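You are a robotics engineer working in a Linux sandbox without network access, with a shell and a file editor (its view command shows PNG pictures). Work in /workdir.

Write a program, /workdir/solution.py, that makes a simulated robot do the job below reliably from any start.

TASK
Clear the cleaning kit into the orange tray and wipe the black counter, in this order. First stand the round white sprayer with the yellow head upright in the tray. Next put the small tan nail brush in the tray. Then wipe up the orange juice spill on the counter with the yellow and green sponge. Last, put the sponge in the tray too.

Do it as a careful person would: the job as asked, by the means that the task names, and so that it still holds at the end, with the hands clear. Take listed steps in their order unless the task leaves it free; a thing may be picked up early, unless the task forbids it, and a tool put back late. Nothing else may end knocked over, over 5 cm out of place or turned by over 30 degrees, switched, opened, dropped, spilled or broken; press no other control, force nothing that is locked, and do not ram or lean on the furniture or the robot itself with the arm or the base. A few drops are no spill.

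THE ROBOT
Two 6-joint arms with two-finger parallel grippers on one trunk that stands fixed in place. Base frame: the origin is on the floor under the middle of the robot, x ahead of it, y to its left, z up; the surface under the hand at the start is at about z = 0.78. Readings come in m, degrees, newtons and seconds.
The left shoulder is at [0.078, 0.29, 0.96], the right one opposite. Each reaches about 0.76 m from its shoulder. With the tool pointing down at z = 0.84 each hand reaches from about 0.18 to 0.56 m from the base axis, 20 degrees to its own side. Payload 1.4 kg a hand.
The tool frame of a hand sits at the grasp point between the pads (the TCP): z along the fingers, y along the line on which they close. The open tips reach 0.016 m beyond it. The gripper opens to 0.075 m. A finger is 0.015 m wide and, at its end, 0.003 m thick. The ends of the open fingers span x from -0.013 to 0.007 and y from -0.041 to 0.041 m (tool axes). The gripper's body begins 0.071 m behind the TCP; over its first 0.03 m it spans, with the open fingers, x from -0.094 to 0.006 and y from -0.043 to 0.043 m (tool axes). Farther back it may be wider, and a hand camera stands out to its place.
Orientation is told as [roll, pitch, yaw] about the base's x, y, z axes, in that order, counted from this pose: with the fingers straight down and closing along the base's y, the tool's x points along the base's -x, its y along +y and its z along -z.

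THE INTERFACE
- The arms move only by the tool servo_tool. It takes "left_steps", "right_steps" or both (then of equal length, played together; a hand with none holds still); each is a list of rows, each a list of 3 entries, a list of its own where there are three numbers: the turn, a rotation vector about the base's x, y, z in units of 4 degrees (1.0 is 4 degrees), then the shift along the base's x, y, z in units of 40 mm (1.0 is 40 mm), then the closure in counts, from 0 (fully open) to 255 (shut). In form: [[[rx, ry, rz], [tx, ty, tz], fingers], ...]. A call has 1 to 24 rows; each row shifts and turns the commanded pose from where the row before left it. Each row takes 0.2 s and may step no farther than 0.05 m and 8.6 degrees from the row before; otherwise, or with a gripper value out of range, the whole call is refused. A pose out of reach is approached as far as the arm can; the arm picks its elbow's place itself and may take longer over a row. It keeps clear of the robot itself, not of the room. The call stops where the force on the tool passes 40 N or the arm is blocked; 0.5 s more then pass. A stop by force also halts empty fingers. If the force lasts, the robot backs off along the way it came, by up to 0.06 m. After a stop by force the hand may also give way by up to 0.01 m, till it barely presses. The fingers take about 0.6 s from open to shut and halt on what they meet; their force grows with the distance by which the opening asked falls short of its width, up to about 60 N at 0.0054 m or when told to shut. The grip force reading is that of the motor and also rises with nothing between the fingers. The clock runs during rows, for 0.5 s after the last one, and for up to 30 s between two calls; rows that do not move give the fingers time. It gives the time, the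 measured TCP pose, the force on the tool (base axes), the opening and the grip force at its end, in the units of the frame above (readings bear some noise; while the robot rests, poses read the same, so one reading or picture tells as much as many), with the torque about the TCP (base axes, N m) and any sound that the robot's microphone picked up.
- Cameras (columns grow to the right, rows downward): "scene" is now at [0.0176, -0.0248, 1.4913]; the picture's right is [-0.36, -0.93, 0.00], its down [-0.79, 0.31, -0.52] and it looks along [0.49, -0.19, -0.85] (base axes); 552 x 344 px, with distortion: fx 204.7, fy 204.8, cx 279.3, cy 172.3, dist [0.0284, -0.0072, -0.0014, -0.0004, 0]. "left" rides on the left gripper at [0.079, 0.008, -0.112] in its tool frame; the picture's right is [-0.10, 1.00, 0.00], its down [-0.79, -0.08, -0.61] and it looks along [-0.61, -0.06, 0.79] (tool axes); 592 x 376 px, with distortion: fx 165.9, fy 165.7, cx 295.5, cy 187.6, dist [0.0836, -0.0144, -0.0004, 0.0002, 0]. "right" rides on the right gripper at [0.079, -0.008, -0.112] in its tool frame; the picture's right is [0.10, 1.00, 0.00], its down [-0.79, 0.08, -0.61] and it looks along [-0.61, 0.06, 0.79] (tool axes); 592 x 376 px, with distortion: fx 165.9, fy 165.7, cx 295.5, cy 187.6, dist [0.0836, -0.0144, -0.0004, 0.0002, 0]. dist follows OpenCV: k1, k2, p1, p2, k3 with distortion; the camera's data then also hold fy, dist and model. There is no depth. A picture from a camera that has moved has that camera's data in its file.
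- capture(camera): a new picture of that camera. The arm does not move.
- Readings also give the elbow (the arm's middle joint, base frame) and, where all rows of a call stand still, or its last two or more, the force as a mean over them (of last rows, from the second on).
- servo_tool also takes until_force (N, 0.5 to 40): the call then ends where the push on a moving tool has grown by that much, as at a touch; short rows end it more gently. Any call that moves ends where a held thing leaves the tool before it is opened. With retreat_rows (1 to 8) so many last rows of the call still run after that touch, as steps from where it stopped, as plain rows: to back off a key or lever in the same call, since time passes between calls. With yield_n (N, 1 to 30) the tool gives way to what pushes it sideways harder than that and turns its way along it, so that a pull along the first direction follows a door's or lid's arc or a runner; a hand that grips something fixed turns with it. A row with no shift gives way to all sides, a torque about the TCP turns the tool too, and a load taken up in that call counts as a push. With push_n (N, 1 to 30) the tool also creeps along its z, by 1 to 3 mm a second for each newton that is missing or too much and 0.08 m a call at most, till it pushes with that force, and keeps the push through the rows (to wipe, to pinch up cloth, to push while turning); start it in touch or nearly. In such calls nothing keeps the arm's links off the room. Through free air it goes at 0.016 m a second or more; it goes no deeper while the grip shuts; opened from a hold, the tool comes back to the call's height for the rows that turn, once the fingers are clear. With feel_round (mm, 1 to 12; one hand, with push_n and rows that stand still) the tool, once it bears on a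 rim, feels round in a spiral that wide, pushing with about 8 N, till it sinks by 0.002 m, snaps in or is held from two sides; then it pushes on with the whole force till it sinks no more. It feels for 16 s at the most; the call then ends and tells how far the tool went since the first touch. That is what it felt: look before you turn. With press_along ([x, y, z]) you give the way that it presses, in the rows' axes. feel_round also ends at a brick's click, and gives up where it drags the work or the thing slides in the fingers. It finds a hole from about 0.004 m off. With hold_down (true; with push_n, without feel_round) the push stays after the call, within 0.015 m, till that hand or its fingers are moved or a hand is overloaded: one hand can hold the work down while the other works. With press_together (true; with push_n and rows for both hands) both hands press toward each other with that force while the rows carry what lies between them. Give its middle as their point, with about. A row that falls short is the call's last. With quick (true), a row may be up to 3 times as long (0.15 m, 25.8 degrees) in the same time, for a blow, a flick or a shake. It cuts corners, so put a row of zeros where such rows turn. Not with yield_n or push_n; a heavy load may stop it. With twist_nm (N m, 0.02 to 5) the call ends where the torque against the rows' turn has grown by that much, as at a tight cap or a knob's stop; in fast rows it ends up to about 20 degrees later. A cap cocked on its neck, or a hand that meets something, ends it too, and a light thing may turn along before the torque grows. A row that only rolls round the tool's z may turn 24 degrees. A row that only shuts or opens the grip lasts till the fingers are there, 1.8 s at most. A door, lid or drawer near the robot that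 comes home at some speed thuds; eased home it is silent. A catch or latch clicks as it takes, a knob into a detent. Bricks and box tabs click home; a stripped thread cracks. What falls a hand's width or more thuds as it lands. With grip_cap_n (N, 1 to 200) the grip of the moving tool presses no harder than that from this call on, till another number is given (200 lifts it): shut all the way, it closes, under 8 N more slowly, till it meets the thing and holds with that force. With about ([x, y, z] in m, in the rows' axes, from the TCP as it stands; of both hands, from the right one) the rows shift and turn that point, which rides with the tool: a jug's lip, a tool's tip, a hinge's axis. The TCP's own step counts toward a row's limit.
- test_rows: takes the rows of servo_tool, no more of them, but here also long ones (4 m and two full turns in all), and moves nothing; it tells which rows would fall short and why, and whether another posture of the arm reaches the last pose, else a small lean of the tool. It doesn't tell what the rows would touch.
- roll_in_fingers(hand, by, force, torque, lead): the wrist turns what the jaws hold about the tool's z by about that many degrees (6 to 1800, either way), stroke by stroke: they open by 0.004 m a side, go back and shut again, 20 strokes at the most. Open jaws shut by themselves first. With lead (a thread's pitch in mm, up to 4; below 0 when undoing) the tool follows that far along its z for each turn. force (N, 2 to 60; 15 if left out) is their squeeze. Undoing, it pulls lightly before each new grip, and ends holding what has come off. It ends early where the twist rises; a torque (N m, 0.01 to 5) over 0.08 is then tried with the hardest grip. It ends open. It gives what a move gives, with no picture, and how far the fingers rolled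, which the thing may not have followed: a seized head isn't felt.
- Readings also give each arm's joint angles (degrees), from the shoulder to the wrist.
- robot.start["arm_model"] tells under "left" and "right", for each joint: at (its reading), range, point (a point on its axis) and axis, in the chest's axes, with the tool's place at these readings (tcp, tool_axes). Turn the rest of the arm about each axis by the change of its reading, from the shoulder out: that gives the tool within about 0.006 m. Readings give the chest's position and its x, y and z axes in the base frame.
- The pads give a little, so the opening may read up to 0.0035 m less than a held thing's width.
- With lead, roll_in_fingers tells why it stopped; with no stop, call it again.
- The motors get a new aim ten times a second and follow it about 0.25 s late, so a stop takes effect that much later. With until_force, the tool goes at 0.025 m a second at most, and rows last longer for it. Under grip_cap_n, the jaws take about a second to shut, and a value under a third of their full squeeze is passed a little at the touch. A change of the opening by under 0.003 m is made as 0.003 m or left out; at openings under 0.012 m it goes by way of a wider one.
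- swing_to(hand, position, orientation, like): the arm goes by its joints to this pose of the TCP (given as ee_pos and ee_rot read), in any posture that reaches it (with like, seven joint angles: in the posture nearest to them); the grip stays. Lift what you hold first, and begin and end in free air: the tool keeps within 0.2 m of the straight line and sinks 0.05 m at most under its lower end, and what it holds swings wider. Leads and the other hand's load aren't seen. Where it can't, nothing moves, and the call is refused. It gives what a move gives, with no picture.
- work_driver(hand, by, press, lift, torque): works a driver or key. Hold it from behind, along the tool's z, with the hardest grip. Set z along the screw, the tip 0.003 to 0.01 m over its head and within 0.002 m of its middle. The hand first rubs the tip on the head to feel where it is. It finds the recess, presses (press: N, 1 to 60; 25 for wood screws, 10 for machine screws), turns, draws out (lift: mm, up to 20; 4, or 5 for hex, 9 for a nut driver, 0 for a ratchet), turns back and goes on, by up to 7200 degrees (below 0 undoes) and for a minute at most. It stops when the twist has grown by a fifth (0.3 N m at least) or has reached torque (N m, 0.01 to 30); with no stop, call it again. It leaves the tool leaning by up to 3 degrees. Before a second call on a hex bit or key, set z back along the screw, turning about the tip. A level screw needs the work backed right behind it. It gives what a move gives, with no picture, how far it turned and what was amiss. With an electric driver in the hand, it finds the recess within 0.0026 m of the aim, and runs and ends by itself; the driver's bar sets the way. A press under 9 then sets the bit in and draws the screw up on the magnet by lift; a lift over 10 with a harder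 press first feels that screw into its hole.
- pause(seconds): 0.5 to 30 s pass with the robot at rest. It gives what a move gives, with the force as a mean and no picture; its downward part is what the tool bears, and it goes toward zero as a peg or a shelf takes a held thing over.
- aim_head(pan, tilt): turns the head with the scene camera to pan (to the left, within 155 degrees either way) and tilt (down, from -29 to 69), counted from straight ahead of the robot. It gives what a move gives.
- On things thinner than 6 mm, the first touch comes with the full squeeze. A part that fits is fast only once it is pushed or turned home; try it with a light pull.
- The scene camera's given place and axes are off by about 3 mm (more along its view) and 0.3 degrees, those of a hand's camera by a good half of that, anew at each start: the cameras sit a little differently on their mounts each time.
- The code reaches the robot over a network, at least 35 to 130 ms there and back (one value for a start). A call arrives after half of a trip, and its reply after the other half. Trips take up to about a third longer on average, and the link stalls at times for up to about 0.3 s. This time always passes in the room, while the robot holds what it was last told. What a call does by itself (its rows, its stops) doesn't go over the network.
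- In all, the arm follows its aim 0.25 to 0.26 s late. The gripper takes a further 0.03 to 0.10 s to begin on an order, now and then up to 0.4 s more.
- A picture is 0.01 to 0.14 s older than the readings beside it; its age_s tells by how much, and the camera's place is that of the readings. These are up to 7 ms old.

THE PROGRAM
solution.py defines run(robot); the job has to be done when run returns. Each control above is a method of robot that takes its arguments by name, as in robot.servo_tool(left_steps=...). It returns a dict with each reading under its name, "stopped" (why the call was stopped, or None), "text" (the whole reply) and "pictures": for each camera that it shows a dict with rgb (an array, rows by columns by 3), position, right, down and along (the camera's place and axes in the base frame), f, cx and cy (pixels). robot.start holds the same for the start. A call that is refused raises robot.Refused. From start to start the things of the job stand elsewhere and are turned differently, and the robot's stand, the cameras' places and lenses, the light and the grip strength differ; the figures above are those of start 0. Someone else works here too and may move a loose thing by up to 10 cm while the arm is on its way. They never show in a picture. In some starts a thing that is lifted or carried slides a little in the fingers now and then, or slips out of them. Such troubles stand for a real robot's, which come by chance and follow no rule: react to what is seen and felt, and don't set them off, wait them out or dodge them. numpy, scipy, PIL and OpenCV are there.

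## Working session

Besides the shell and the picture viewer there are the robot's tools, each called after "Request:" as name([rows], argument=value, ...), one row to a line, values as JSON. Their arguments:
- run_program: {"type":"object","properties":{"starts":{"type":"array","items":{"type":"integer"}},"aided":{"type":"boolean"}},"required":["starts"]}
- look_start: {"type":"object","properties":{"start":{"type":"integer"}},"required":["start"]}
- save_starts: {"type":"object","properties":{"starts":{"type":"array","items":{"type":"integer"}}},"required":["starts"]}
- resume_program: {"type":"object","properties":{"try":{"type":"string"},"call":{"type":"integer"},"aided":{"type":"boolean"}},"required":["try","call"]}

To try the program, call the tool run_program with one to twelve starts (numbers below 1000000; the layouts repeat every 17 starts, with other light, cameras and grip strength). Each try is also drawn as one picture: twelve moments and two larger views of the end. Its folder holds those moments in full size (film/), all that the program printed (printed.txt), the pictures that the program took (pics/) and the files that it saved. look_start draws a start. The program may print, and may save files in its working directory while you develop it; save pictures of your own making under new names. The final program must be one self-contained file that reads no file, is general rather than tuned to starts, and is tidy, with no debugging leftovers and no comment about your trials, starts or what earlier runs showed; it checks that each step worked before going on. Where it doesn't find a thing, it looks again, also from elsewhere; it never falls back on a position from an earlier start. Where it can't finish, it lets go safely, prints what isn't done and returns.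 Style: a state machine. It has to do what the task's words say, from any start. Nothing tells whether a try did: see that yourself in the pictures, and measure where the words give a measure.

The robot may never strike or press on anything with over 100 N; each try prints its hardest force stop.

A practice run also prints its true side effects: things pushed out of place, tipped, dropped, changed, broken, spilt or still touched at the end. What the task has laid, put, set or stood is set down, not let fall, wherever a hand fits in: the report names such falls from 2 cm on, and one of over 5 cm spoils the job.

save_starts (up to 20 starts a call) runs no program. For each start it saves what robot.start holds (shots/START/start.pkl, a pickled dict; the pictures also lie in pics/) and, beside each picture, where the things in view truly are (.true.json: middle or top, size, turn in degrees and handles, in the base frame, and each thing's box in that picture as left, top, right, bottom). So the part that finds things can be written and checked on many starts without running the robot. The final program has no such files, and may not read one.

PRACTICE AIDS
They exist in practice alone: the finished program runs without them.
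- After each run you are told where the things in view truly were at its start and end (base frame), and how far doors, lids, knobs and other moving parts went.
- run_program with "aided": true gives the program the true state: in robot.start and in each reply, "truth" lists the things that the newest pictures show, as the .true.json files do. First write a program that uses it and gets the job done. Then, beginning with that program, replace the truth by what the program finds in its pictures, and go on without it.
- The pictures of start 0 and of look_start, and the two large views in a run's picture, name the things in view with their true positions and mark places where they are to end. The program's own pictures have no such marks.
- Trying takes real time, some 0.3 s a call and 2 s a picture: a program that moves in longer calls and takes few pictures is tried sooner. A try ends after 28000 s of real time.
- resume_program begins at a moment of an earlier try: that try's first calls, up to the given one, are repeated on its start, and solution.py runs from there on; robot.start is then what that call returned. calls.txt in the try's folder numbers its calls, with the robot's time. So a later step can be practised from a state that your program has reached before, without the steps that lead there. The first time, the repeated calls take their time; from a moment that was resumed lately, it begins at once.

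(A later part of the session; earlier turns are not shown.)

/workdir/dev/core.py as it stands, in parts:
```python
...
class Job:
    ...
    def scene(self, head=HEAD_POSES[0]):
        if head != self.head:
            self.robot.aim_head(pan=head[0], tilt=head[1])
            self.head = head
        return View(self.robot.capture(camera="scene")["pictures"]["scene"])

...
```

Request:
run_program(starts=[153012,153013,153014,153015,153016,153017,153018,153019,153020,153021,153022,153023])

```text
start 153012: the program ran to its end; ended at 184 s after 122 calls; force stops 0; side effects: none; picture: runs/050_start153012/film.png
truly, at the start (base frame, m): water sprayer middle [0.41, -0.27, 0.851], turned -90.0 degrees; tray top [0.42, -0.03, 0.784], turned -90.0 degrees; nail brush middle [0.314, 0.182, 0.797], turned 68.0 degrees; sponge middle [0.585, 0.18, 0.796]; red trigger middle [0.41, -0.231, 0.924], turned to -0.0 degrees (shut 0.0, open 20.0); yellow spray head middle [0.41, -0.254, 0.88], turned -90.0 degrees; orange tray middle [0.42, -0.03, 0.809], turned -90.0 degrees; checked cloth middle [0.628, -0.184, 0.792], its own corners [[0.675, -0.123, 0.781], [0.551, -0.095, 0.781], [0.556, -0.281, 0.781], [0.668, -0.243, 0.781]], 52% lying open; empty soap carton middle [0.606, 0.384, 0.797], turned -104.0 degrees
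truly, at the end (base frame, m): water sprayer middle [0.455, -0.094, 0.855], turned -149.0 degrees; tray top [0.42, -0.03, 0.784], turned -90.0 degrees; nail brush middle [0.462, 0.021, 0.801], turned -90.0 degrees; sponge middle [0.387, -0.002, 0.8]; laundry capsule middle [0.591, 0.533, 0.794], turned 4.0 degrees; laundry capsule middle [0.589, 0.576, 0.794], turned -2.0 degrees; yellow spray head middle [0.469, -0.085, 0.884], turned -149.0 degrees; empty soap carton middle [0.606, 0.384, 0.797], turned -104.0 degrees; capsule box middle [0.62, 0.555, 0.8], turned -90.0 degrees
truly, parts that move: red trigger turns from 0 (shut) to 20 (open) degrees: -0 at the start, -0 to -0 on the way, -0 at the end; bathroom cleaner trigger turns from 0 (shut) to 20 (open) degrees: -0 at the start, -0 to -0 on the way, -0 at the end; top counter drawer slides from 0 (shut) to 420 (open) mm: 0 at the start, 0 to 0 on the way, 0 at the end; middle counter drawer slides from 0 (shut) to 420 (open) mm: 0 at the start, 0 to 0 on the way, 0 at the end; left cupboard door turns from 0 (shut) to 100 (open) degrees: 0 at the start, 0 to 0 on the way, 0 at the end
Done: the counter is wiped and the kit is in the tray.

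start 153013: the program ran to its end; ended at 175 s after 114 calls; force stops 0; side effects: none; picture: runs/050_start153013/film.png
truly, at the start (base frame, m): water sprayer middle [0.46, -0.22, 0.851], turned -90.0 degrees; tray top [0.47, 0.02, 0.784], turned -90.0 degrees; nail brush middle [0.379, 0.229, 0.797], turned 27.0 degrees; sponge middle [0.619, 0.278, 0.796]; yellow spray head middle [0.46, -0.204, 0.88], turned -90.0 degrees; red trigger middle [0.46, -0.181, 0.924], turned to -0.0 degrees (shut 0.0, open 20.0); orange tray middle [0.47, 0.02, 0.809], turned -90.0 degrees
truly, at the end (base frame, m): water sprayer middle [0.504, -0.046, 0.855], turned -149.0 degrees; tray top [0.47, 0.02, 0.784], turned -90.0 degrees; nail brush middle [0.514, 0.06, 0.801], turned -90.0 degrees; sponge middle [0.438, 0.04, 0.8]
truly, parts that move: red trigger turns from 0 (shut) to 20 (open) degrees: -0 at the start, -0 to -0 on the way, -0 at the end; bathroom cleaner trigger turns from 0 (shut) to 20 (open) degrees: -0 at the start, -0 to -0 on the way, -0 at the end; top counter drawer slides from 0 (shut) to 420 (open) mm: 0 at the start, 0 to 0 on the way, 0 at the end; left cupboard door turns from 0 (shut) to 100 (open) degrees: 0 at the start, 0 to 0 on the way, 0 at the end
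Done: the counter is wiped and the kit is in the tray.

start 153014: the program ran to its end; ended at 176 s after 119 calls; force stops 0; side effects: none; picture: runs/050_start153014/film.png
truly, at the start (base frame, m): water sprayer middle [0.36, -0.27, 0.851], turned -90.0 degrees; tray top [0.349, -0.038, 0.784], turned -95.0 degrees; nail brush middle [0.265, 0.282, 0.797], turned -112.0 degrees; sponge middle [0.553, 0.2, 0.796]; orange tray middle [0.349, -0.038, 0.809], turned -95.0 degrees; red trigger middle [0.36, -0.231, 0.924], turned to -0.0 degrees (shut 0.0, open 20.0); yellow spray head middle [0.36, -0.254, 0.88], turned -90.0 degrees; checked cloth middle [0.578, -0.184, 0.792], its own corners [[0.625, -0.123, 0.781], [0.501, -0.095, 0.781], [0.506, -0.281, 0.781], [0.618, -0.243, 0.781]], 52% lying open; red-striped cloth middle [0.615, 0.015, 0.781], its own corners [[0.504, 0.104, 0.782], [0.515, -0.089, 0.782], [0.725, -0.07, 0.781], [0.712, 0.12, 0.782]], 97% lying open; empty soap carton middle [0.556, 0.384, 0.797], turned -104.0 degrees
truly, at the end (base frame, m): water sprayer middle [0.376, -0.107, 0.855], turned -154.0 degrees; tray top [0.349, -0.038, 0.784], turned -95.0 degrees; nail brush middle [0.397, 0.007, 0.801], turned 85.0 degrees; sponge middle [0.319, -0.01, 0.8]; laundry capsule middle [0.541, 0.533, 0.794], turned 4.0 degrees; laundry capsule middle [0.539, 0.576, 0.794], turned -2.0 degrees; empty soap carton middle [0.556, 0.384, 0.797], turned -104.0 degrees; yellow spray head middle [0.39, -0.1, 0.884], turned -154.0 degrees; capsule box middle [0.57, 0.555, 0.8], turned -90.0 degrees; red trigger middle [0.411, -0.09, 0.928], turned to -0.0 degrees (shut 0.0, open 20.0); laundry capsule middle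 [0.601, 0.534, 0.794], turned -4.0 degrees; laundry capsule middle [0.6, 0.577, 0.794], turned 3.0 degrees
truly, parts that move: red trigger turns from 0 (shut) to 20 (open) degrees: -0 at the start, -0 to -0 on the way, -0 at the end; bathroom cleaner trigger turns from 0 (shut) to 20 (open) degrees: -0 at the start, -0 to -0 on the way, -0 at the end; top counter drawer slides from 0 (shut) to 420 (open) mm: 0 at the start, 0 to 0 on the way, 0 at the end; middle counter drawer slides from 0 (shut) to 420 (open) mm: 0 at the start, 0 to 0 on the way, 0 at the end; left cupboard door turns from 0 (shut) to 100 (open) degrees: 0 at the start, 0 to 0 on the way, 0 at the end
Done: the counter is wiped and the kit is in the tray.

start 153015: the program ran to its end; ended at 201 s after 144 calls; force stops 0; side effects: none; picture: runs/050_start153015/film.png
truly, at the start (base frame, m): water sprayer middle [0.41, -0.27, 0.851], turned -90.0 degrees; tray top [0.42, -0.03, 0.784], turned -90.0 degrees; nail brush middle [0.323, 0.173, 0.797], turned -165.0 degrees; sponge middle [0.597, 0.253, 0.796]; red trigger middle [0.41, -0.231, 0.924], turned to -0.0 degrees (shut 0.0, open 20.0); yellow spray head middle [0.41, -0.254, 0.88], turned -90.0 degrees; orange tray middle [0.42, -0.03, 0.809], turned -90.0 degrees; empty soap carton middle [0.606, 0.384, 0.797], turned -104.0 degrees; top counter drawer middle [0.504, 0.365, 0.63], slid to 0.0 (shut 0.0, open 0.42); checked cloth middle [0.628, -0.184, 0.792], its own corners [[0.675, -0.123, 0.781], [0.551, -0.095, 0.781], [0.556, -0.281, 0.781], [0.668, -0.243, 0.781]], 52% lying open; red-striped cloth middle [0.665, 0.015, 0.781], its own corners [[0.554, 0.104, 0.782], [0.565, -0.089, 0.782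], [0.775, -0.07, 0.781], [0.762, 0.12, 0.782]], 97% lying open
truly, at the end (base frame, m): water sprayer middle [0.452, -0.094, 0.855], turned -149.0 degrees; tray top [0.42, -0.03, 0.784], turned -90.0 degrees; nail brush middle [0.465, 0.015, 0.801], turned 91.0 degrees; sponge middle [0.39, 0.004, 0.8]; laundry capsule middle [0.591, 0.533, 0.794], turned 4.0 degrees; laundry capsule middle [0.589, 0.576, 0.794], turned -2.0 degrees; empty soap carton middle [0.606, 0.384, 0.797], turned -104.0 degrees; yellow spray head middle [0.465, -0.085, 0.884], turned -149.0 degrees; capsule box middle [0.62, 0.555, 0.8], turned -90.0 degrees
truly, parts that move: red trigger turns from 0 (shut) to 20 (open) degrees: -0 at the start, -0 to -0 on the way, -0 at the end; top counter drawer slides from 0 (shut) to 420 (open) mm: 0 at the start, 0 to 0 on the way, 0 at the end; bathroom cleaner trigger turns from 0 (shut) to 20 (open) degrees: -0 at the start, -0 to -0 on the way, -0 at the end; left cupboard door turns from 0 (shut) to 100 (open) degrees: 0 at the start, 0 to 0 on the way, 0 at the end
The sprayer has slid in the fingers and is put back.
Done: the counter is wiped and the kit is in the tray.

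start 153016: the program ran to its end; ended at 189 s after 143 calls; force stops 0; side effects: none; picture: runs/050_start153016/film.png
truly, at the start (base frame, m): water sprayer middle [0.46, -0.27, 0.851], turned -90.0 degrees; tray top [0.47, -0.03, 0.784], turned -90.0 degrees; nail brush middle [0.37, 0.178, 0.797], turned 138.0 degrees; sponge middle [0.642, 0.262, 0.796]; yellow spray head middle [0.46, -0.254, 0.88], turned -90.0 degrees; red trigger middle [0.46, -0.231, 0.924], turned to -0.0 degrees (shut 0.0, open 20.0); orange tray middle [0.47, -0.03, 0.809], turned -90.0 degrees
truly, at the end (base frame, m): water sprayer middle [0.503, -0.091, 0.855], turned -151.0 degrees; tray top [0.47, -0.03, 0.784], turned -90.0 degrees; nail brush middle [0.427, -0.012, 0.801], turned 91.0 degrees; sponge middle [0.503, 0.011, 0.8]; yellow spray head middle [0.517, -0.083, 0.884], turned -151.0 degrees
truly, parts that move: red trigger turns from 0 (shut) to 20 (open) degrees: -0 at the start, -0 to -0 on the way, -0 at the end; bathroom cleaner trigger turns from 0 (shut) to 20 (open) degrees: -0 at the start, -0 to -0 on the way, -0 at the end; top counter drawer slides from 0 (shut) to 420 (open) mm: 0 at the start, 0 to 0 on the way, 0 at the end; left cupboard door turns from 0 (shut) to 100 (open) degrees: 0 at the start, 0 to 0 on the way, 0 at the end
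Done: the counter is wiped and the kit is in the tray.

start 153017: the program ran to its end; ended at 199 s after 141 calls; force stops 0; side effects: none; picture: runs/050_start153017/film.png
truly, at the start (base frame, m): water sprayer middle [0.46, -0.27, 0.851], turned -90.0 degrees; tray top [0.443, -0.057, 0.784], turned 4.0 degrees; nail brush middle [0.44, 0.14, 0.797], turned -14.0 degrees; sponge middle [0.664, 0.201, 0.796]; yellow spray head middle [0.46, -0.254, 0.88], turned -90.0 degrees; red trigger middle [0.46, -0.231, 0.924], turned to -0.0 degrees (shut 0.0, open 20.0); orange tray middle [0.443, -0.057, 0.809], turned 4.0 degrees
truly, at the end (base frame, m): water sprayer middle [0.507, -0.088, 0.855], turned -162.0 degrees; tray top [0.443, -0.057, 0.784], turned 4.0 degrees; nail brush middle [0.422, -0.011, 0.801], turned 4.0 degrees; sponge middle [0.405, -0.085, 0.8]
truly, parts that move: red trigger turns from 0 (shut) to 20 (open) degrees: -0 at the start, -0 to -0 on the way, -0 at the end; bathroom cleaner trigger turns from 0 (shut) to 20 (open) degrees: -0 at the start, -0 to -0 on the way, -0 at the end; top counter drawer slides from 0 (shut) to 420 (open) mm: 0 at the start, 0 to 0 on the way, 0 at the end; left cupboard door turns from 0 (shut) to 100 (open) degrees: 0 at the start, 0 to 0 on the way, 0 at the end
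Done: the counter is wiped and the kit is in the tray.

start 153018: the program ran to its end; ended at 177 s after 116 calls; force stops 0; side effects: none; picture: runs/050_start153018/film.png
truly, at the start (base frame, m): water sprayer middle [0.46, -0.22, 0.851], turned -90.0 degrees; tray top [0.439, 0.004, 0.784], turned 80.0 degrees; nail brush middle [0.355, 0.317, 0.797], turned 108.0 degrees; sponge middle [0.619, 0.256, 0.796]; yellow spray head middle [0.46, -0.204, 0.88], turned -90.0 degrees; red trigger middle [0.46, -0.181, 0.924], turned to -0.0 degrees (shut 0.0, open 20.0); orange tray middle [0.439, 0.004, 0.809], turned 80.0 degrees; empty soap carton middle [0.656, 0.434, 0.797], turned -104.0 degrees; top counter drawer middle [0.554, 0.415, 0.63], slid to 0.0 (shut 0.0, open 0.42)
truly, at the end (base frame, m): water sprayer middle [0.461, -0.066, 0.855], turned -144.0 degrees; tray top [0.439, 0.004, 0.784], turned 80.0 degrees; nail brush middle [0.496, 0.047, 0.801], turned 81.0 degrees; sponge middle [0.425, 0.044, 0.8]
truly, parts that move: red trigger turns from 0 (shut) to 20 (open) degrees: -0 at the start, -0 to -0 on the way, -0 at the end; top counter drawer slides from 0 (shut) to 420 (open) mm: 0 at the start, 0 to 0 on the way, 0 at the end; bathroom cleaner trigger turns from 0 (shut) to 20 (open) degrees: -0 at the start, -0 to -0 on the way, -0 at the end; middle counter drawer slides from 0 (shut) to 420 (open) mm: 0 at the start, 0 to 0 on the way, 0 at the end; left cupboard door turns from 0 (shut) to 100 (open) degrees: 0 at the start, 0 to 0 on the way, 0 at the end
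Done: the counter is wiped and the kit is in the tray.

start 153019: the program ran to its end; ended at 192 s after 129 calls; force stops 0; side effects: none; picture: runs/050_start153019/film.png
truly, at the start (base frame, m): water sprayer middle [0.46, -0.27, 0.851], turned -90.0 degrees; tray top [0.47, -0.03, 0.784], turned -90.0 degrees; nail brush middle [0.385, 0.258, 0.797], turned 99.0 degrees; sponge middle [0.623, 0.195, 0.796]; yellow spray head middle [0.46, -0.254, 0.88], turned -90.0 degrees; red trigger middle [0.46, -0.231, 0.924], turned to -0.0 degrees (shut 0.0, open 20.0); orange tray middle [0.47, -0.03, 0.809], turned -90.0 degrees
truly, at the end (base frame, m): water sprayer middle [0.502, -0.094, 0.855], turned -146.0 degrees; tray top [0.47, -0.03, 0.784], turned -90.0 degrees; nail brush middle [0.42, -0.029, 0.801], turned 90.0 degrees; sponge middle [0.492, 0.016, 0.8]
truly, parts that move: red trigger turns from 0 (shut) to 20 (open) degrees: -0 at the start, -0 to -0 on the way, -0 at the end; bathroom cleaner trigger turns from 0 (shut) to 20 (open) degrees: -0 at the start, -0 to -0 on the way, -0 at the end; top counter drawer slides from 0 (shut) to 420 (open) mm: 0 at the start, 0 to 0 on the way, 0 at the end; middle counter drawer slides from 0 (shut) to 420 (open) mm: 0 at the start, 0 to 0 on the way, 0 at the end; left cupboard door turns from 0 (shut) to 100 (open) degrees: 0 at the start, 0 to 0 on the way, 0 at the end
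Done: the counter is wiped and the kit is in the tray.

start 153020: the program ran to its end; ended at 182 s after 121 calls; force stops 0; side effects: none; picture: runs/050_start153020/film.png
truly, at the start (base frame, m): water sprayer middle [0.36, -0.22, 0.851], turned -90.0 degrees; tray top [0.33, 0.014, 0.784], turned 90.0 degrees; nail brush middle [0.297, 0.327, 0.797], turned -120.0 degrees; sponge middle [0.564, 0.228, 0.796]; yellow spray head middle [0.36, -0.204, 0.88], turned -90.0 degrees; red trigger middle [0.36, -0.181, 0.924], turned to -0.0 degrees (shut 0.0, open 20.0); orange tray middle [0.33, 0.014, 0.809], turned 90.0 degrees; empty soap carton middle [0.556, 0.434, 0.797], turned -104.0 degrees; red-striped cloth middle [0.615, 0.065, 0.781], its own corners [[0.504, 0.154, 0.782], [0.515, -0.039, 0.782], [0.725, -0.02, 0.781], [0.712, 0.17, 0.782]], 97% lying open; top counter drawer middle [0.454, 0.415, 0.63], slid to 0.0 (shut 0.0, open 0.42); checked cloth middle [0.578, -0.134, 0.792], its own corners [[0.625, -0.073, 0.781], [0.501, -0.045, 0.781], [0.506, -0.231, 0.781], [0.618, -0.193, 0.781]], 52% lying open; bathroom cleaner trigger middle [0.743, 0.254, 1.005], turned to -0.0 degrees (shut 0.0, open 20.0)
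truly, at the end (base frame, m): water sprayer middle [0.366, -0.055, 0.855], turned -148.0 degrees; tray top [0.33, 0.014, 0.784], turned 90.0 degrees; nail brush middle [0.286, 0.019, 0.801], turned 91.0 degrees; sponge middle [0.362, 0.054, 0.8]; empty soap carton middle [0.556, 0.434, 0.797], turned -104.0 degrees; laundry capsule middle [0.541, 0.583, 0.794], turned 4.0 degrees; laundry capsule middle [0.539, 0.626, 0.794], turned -2.0 degrees; capsule box middle [0.57, 0.605, 0.8], turned -90.0 degrees; laundry capsule middle [0.601, 0.584, 0.794], turned -4.0 degrees; yellow spray head middle [0.379, -0.047, 0.884], turned -148.0 degrees
truly, parts that move: red trigger turns from 0 (shut) to 20 (open) degrees: -0 at the start, -0 to -0 on the way, -0 at the end; top counter drawer slides from 0 (shut) to 420 (open) mm: 0 at the start, 0 to 0 on the way, 0 at the end; bathroom cleaner trigger turns from 0 (shut) to 20 (open) degrees: -0 at the start, -0 to -0 on the way, -0 at the end; middle counter drawer slides from 0 (shut) to 420 (open) mm: 0 at the start, 0 to 0 on the way, 0 at the end; left cupboard door turns from 0 (shut) to 100 (open) degrees: 0 at the start, 0 to 0 on the way, 0 at the end
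Done: the counter is wiped and the kit is in the tray.

start 153021: the program ran to its end; ended at 280 s after 207 calls; force stops 0; side effects: none; picture: runs/050_start153021/film.png
truly, at the start (base frame, m): water sprayer middle [0.46, -0.22, 0.851], turned -90.0 degrees; tray top [0.449, 0.029, 0.784], turned 89.0 degrees; nail brush middle [0.366, 0.311, 0.797], turned 7.0 degrees; sponge middle [0.678, 0.272, 0.796]; yellow spray head middle [0.46, -0.204, 0.88], turned -90.0 degrees; orange tray middle [0.449, 0.029, 0.809], turned 89.0 degrees; red trigger middle [0.46, -0.181, 0.924], turned to -0.0 degrees (shut 0.0, open 20.0)
truly, at the end (base frame, m): water sprayer middle [0.482, -0.039, 0.855], turned -150.0 degrees; tray top [0.449, 0.029, 0.784], turned 89.0 degrees; nail brush middle [0.408, 0.042, 0.801], turned -91.0 degrees; sponge middle [0.486, 0.065, 0.8]
truly, parts that move: red trigger turns from 0 (shut) to 20 (open) degrees: -0 at the start, -0 to -0 on the way, -0 at the end; bathroom cleaner trigger turns from 0 (shut) to 20 (open) degrees: -0 at the start, -0 to -0 on the way, -0 at the end; top counter drawer slides from 0 (shut) to 420 (open) mm: 0 at the start, 0 to 0 on the way, 0 at the end; middle counter drawer slides from 0 (shut) to 420 (open) mm: 0 at the start, 0 to 0 on the way, 0 at the end; left cupboard door turns from 0 (shut) to 100 (open) degrees: 0 at the start, 0 to 0 on the way, 0 at the end
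Setback in stow: stopped in row 4 (right hand): the held thing left the tool; the commanded pose is now the measured one
The sprayer has slid in the fingers and is put back.
Setback in stow: stopped in row 5 (left hand): the held thing left the tool; the commanded pose is now the measured one
Done: the counter is wiped and the kit is in the tray.

start 153022: the program ran to its end; ended at 170 s after 115 calls; force stops 0; side effects: none; picture: runs/050_start153022/film.png
truly, at the start (base frame, m): water sprayer middle [0.41, -0.32, 0.851], turned -90.0 degrees; tray top [0.414, -0.068, 0.784], turned -98.0 degrees; nail brush middle [0.328, 0.16, 0.797], turned -142.0 degrees; sponge middle [0.618, 0.197, 0.796]; yellow spray head middle [0.41, -0.304, 0.88], turned -90.0 degrees; red trigger middle [0.41, -0.281, 0.924], turned to -0.0 degrees (shut 0.0, open 20.0); orange tray middle [0.414, -0.068, 0.809], turned -98.0 degrees; empty soap carton middle [0.606, 0.334, 0.797], turned -104.0 degrees; red-striped cloth middle [0.665, -0.035, 0.781], its own corners [[0.554, 0.054, 0.782], [0.565, -0.139, 0.782], [0.775, -0.12, 0.781], [0.762, 0.07, 0.782]], 97% lying open
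truly, at the end (base frame, m): water sprayer middle [0.438, -0.14, 0.855], turned -154.0 degrees; tray top [0.414, -0.068, 0.784], turned -98.0 degrees; nail brush middle [0.375, -0.043, 0.801], turned 82.0 degrees; sponge middle [0.455, -0.024, 0.8]; yellow spray head middle [0.452, -0.133, 0.884], turned -154.0 degrees; laundry capsule middle [0.591, 0.483, 0.794], turned 4.0 degrees; laundry capsule middle [0.589, 0.526, 0.794], turned -2.0 degrees; red trigger middle [0.473, -0.123, 0.928], turned to -0.0 degrees (shut 0.0, open 20.0); empty soap carton middle [0.606, 0.334, 0.797], turned -104.0 degrees; capsule box middle [0.62, 0.505, 0.8], turned -90.0 degrees
truly, parts that move: red trigger turns from 0 (shut) to 20 (open) degrees: -0 at the start, -0 to -0 on the way, -0 at the end; bathroom cleaner trigger turns from 0 (shut) to 20 (open) degrees: -0 at the start, -0 to -0 on the way, -0 at the end; top counter drawer slides from 0 (shut) to 420 (open) mm: 0 at the start, 0 to 0 on the way, 0 at the end; middle counter drawer slides from 0 (shut) to 420 (open) mm: 0 at the start, 0 to 0 on the way, 0 at the end; left cupboard door turns from 0 (shut) to 100 (open) degrees: 0 at the start, 0 to 0 on the way, 0 at the end
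Done: the counter is wiped and the kit is in the tray.

start 153023: the program ran to its end; ended at 222 s after 151 calls; force stops 0; side effects: none; picture: runs/050_start153023/film.png
truly, at the start (base frame, m): water sprayer middle [0.41, -0.22, 0.851], turned -90.0 degrees; tray top [0.384, 0.058, 0.784], turned -83.0 degrees; nail brush middle [0.321, 0.291, 0.797], turned 177.0 degrees; sponge middle [0.574, 0.251, 0.796]; yellow spray head middle [0.41, -0.204, 0.88], turned -90.0 degrees; red trigger middle [0.41, -0.181, 0.924], turned to -0.0 degrees (shut 0.0, open 20.0); orange tray middle [0.384, 0.058, 0.809], turned -83.0 degrees; empty soap carton middle [0.606, 0.434, 0.797], turned -104.0 degrees; red-striped cloth middle [0.665, 0.065, 0.781], its own corners [[0.554, 0.154, 0.782], [0.565, -0.039, 0.782], [0.775, -0.02, 0.781], [0.762, 0.17, 0.782]], 97% lying open; top counter drawer middle [0.504, 0.415, 0.63], slid to 0.0 (shut 0.0, open 0.42)
truly, at the end (base frame, m): water sprayer middle [0.425, -0.005, 0.855], turned -142.0 degrees; tray top [0.384, 0.058, 0.784], turned -83.0 degrees; nail brush middle [0.426, 0.111, 0.801], turned 97.0 degrees; sponge middle [0.354, 0.084, 0.8]; empty soap carton middle [0.606, 0.434, 0.797], turned -104.0 degrees; laundry capsule middle [0.591, 0.583, 0.794], turned 4.0 degrees
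truly, parts that move: red trigger turns from 0 (shut) to 20 (open) degrees: -0 at the start, -0 to -0 on the way, -0 at the end; top counter drawer slides from 0 (shut) to 420 (open) mm: 0 at the start, 0 to 0 on the way, 0 at the end; bathroom cleaner trigger turns from 0 (shut) to 20 (open) degrees: -0 at the start, -0 to -0 on the way, -0 at the end; middle counter drawer slides from 0 (shut) to 420 (open) mm: 0 at the start, 0 to 0 on the way, 0 at the end; left cupboard door turns from 0 (shut) to 100 (open) degrees: 0 at the start, 0 to 0 on the way, 0 at the end
Done: the counter is wiped and the kit is in the tray.
```

```bash
cd /workdir && ls runs/050_start153021 runs/050_start153021/pics | head -30; cat > dev/t110.py <<'EOF'
import sys,glob,cv2,numpy as np,os
ims=[]
for d in sorted(glob.glob('/workdir/runs/%s_*'%sys.argv[1])):
    P=sorted(glob.glob(d+'/pics/*scene.png'))
    pair=[]
    for p in (P[1],P[-1]):
        im=cv2.imread(p)[60:260,130:370]
        im=(255*np.clip(im/np.percentile(im,99),0,1)**.7).astype(np.uint8)
        pair.append(cv2.resize(im,None,fx=1.3,fy=1.3,interpolation=cv2.INTER_CUBIC))
    im=np.hstack(pair); cv2.putText(im,d.split('start')[1],(4,16),0,.55,(0,255,255),2); ims.append(im)
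while len(ims)%2: ims.append(ims[0]*0)
cv2.imwrite('/workdir/viz/a.png',np.vstack([np.hstack(ims[k:k+2]) for k in range(0,len(ims),2)]))
EOF
python3 dev/t110.py 050
```

```text
runs/050_start153021:
calls.txt
film
film.png
pics
printed.txt
solution.py

runs/050_start153021/pics:
000_left.json
000_left.png
000_right.json
000_right.png
000_scene.json
000_scene.png
005_scene.json
005_scene.png
007_right.json
007_right.png
010_right.json
010_right.png
012_right.json
012_right.png
013_scene.json
013_scene.png
017_right.json
017_right.png
019_right.json
019_right.png
021_right.json
```

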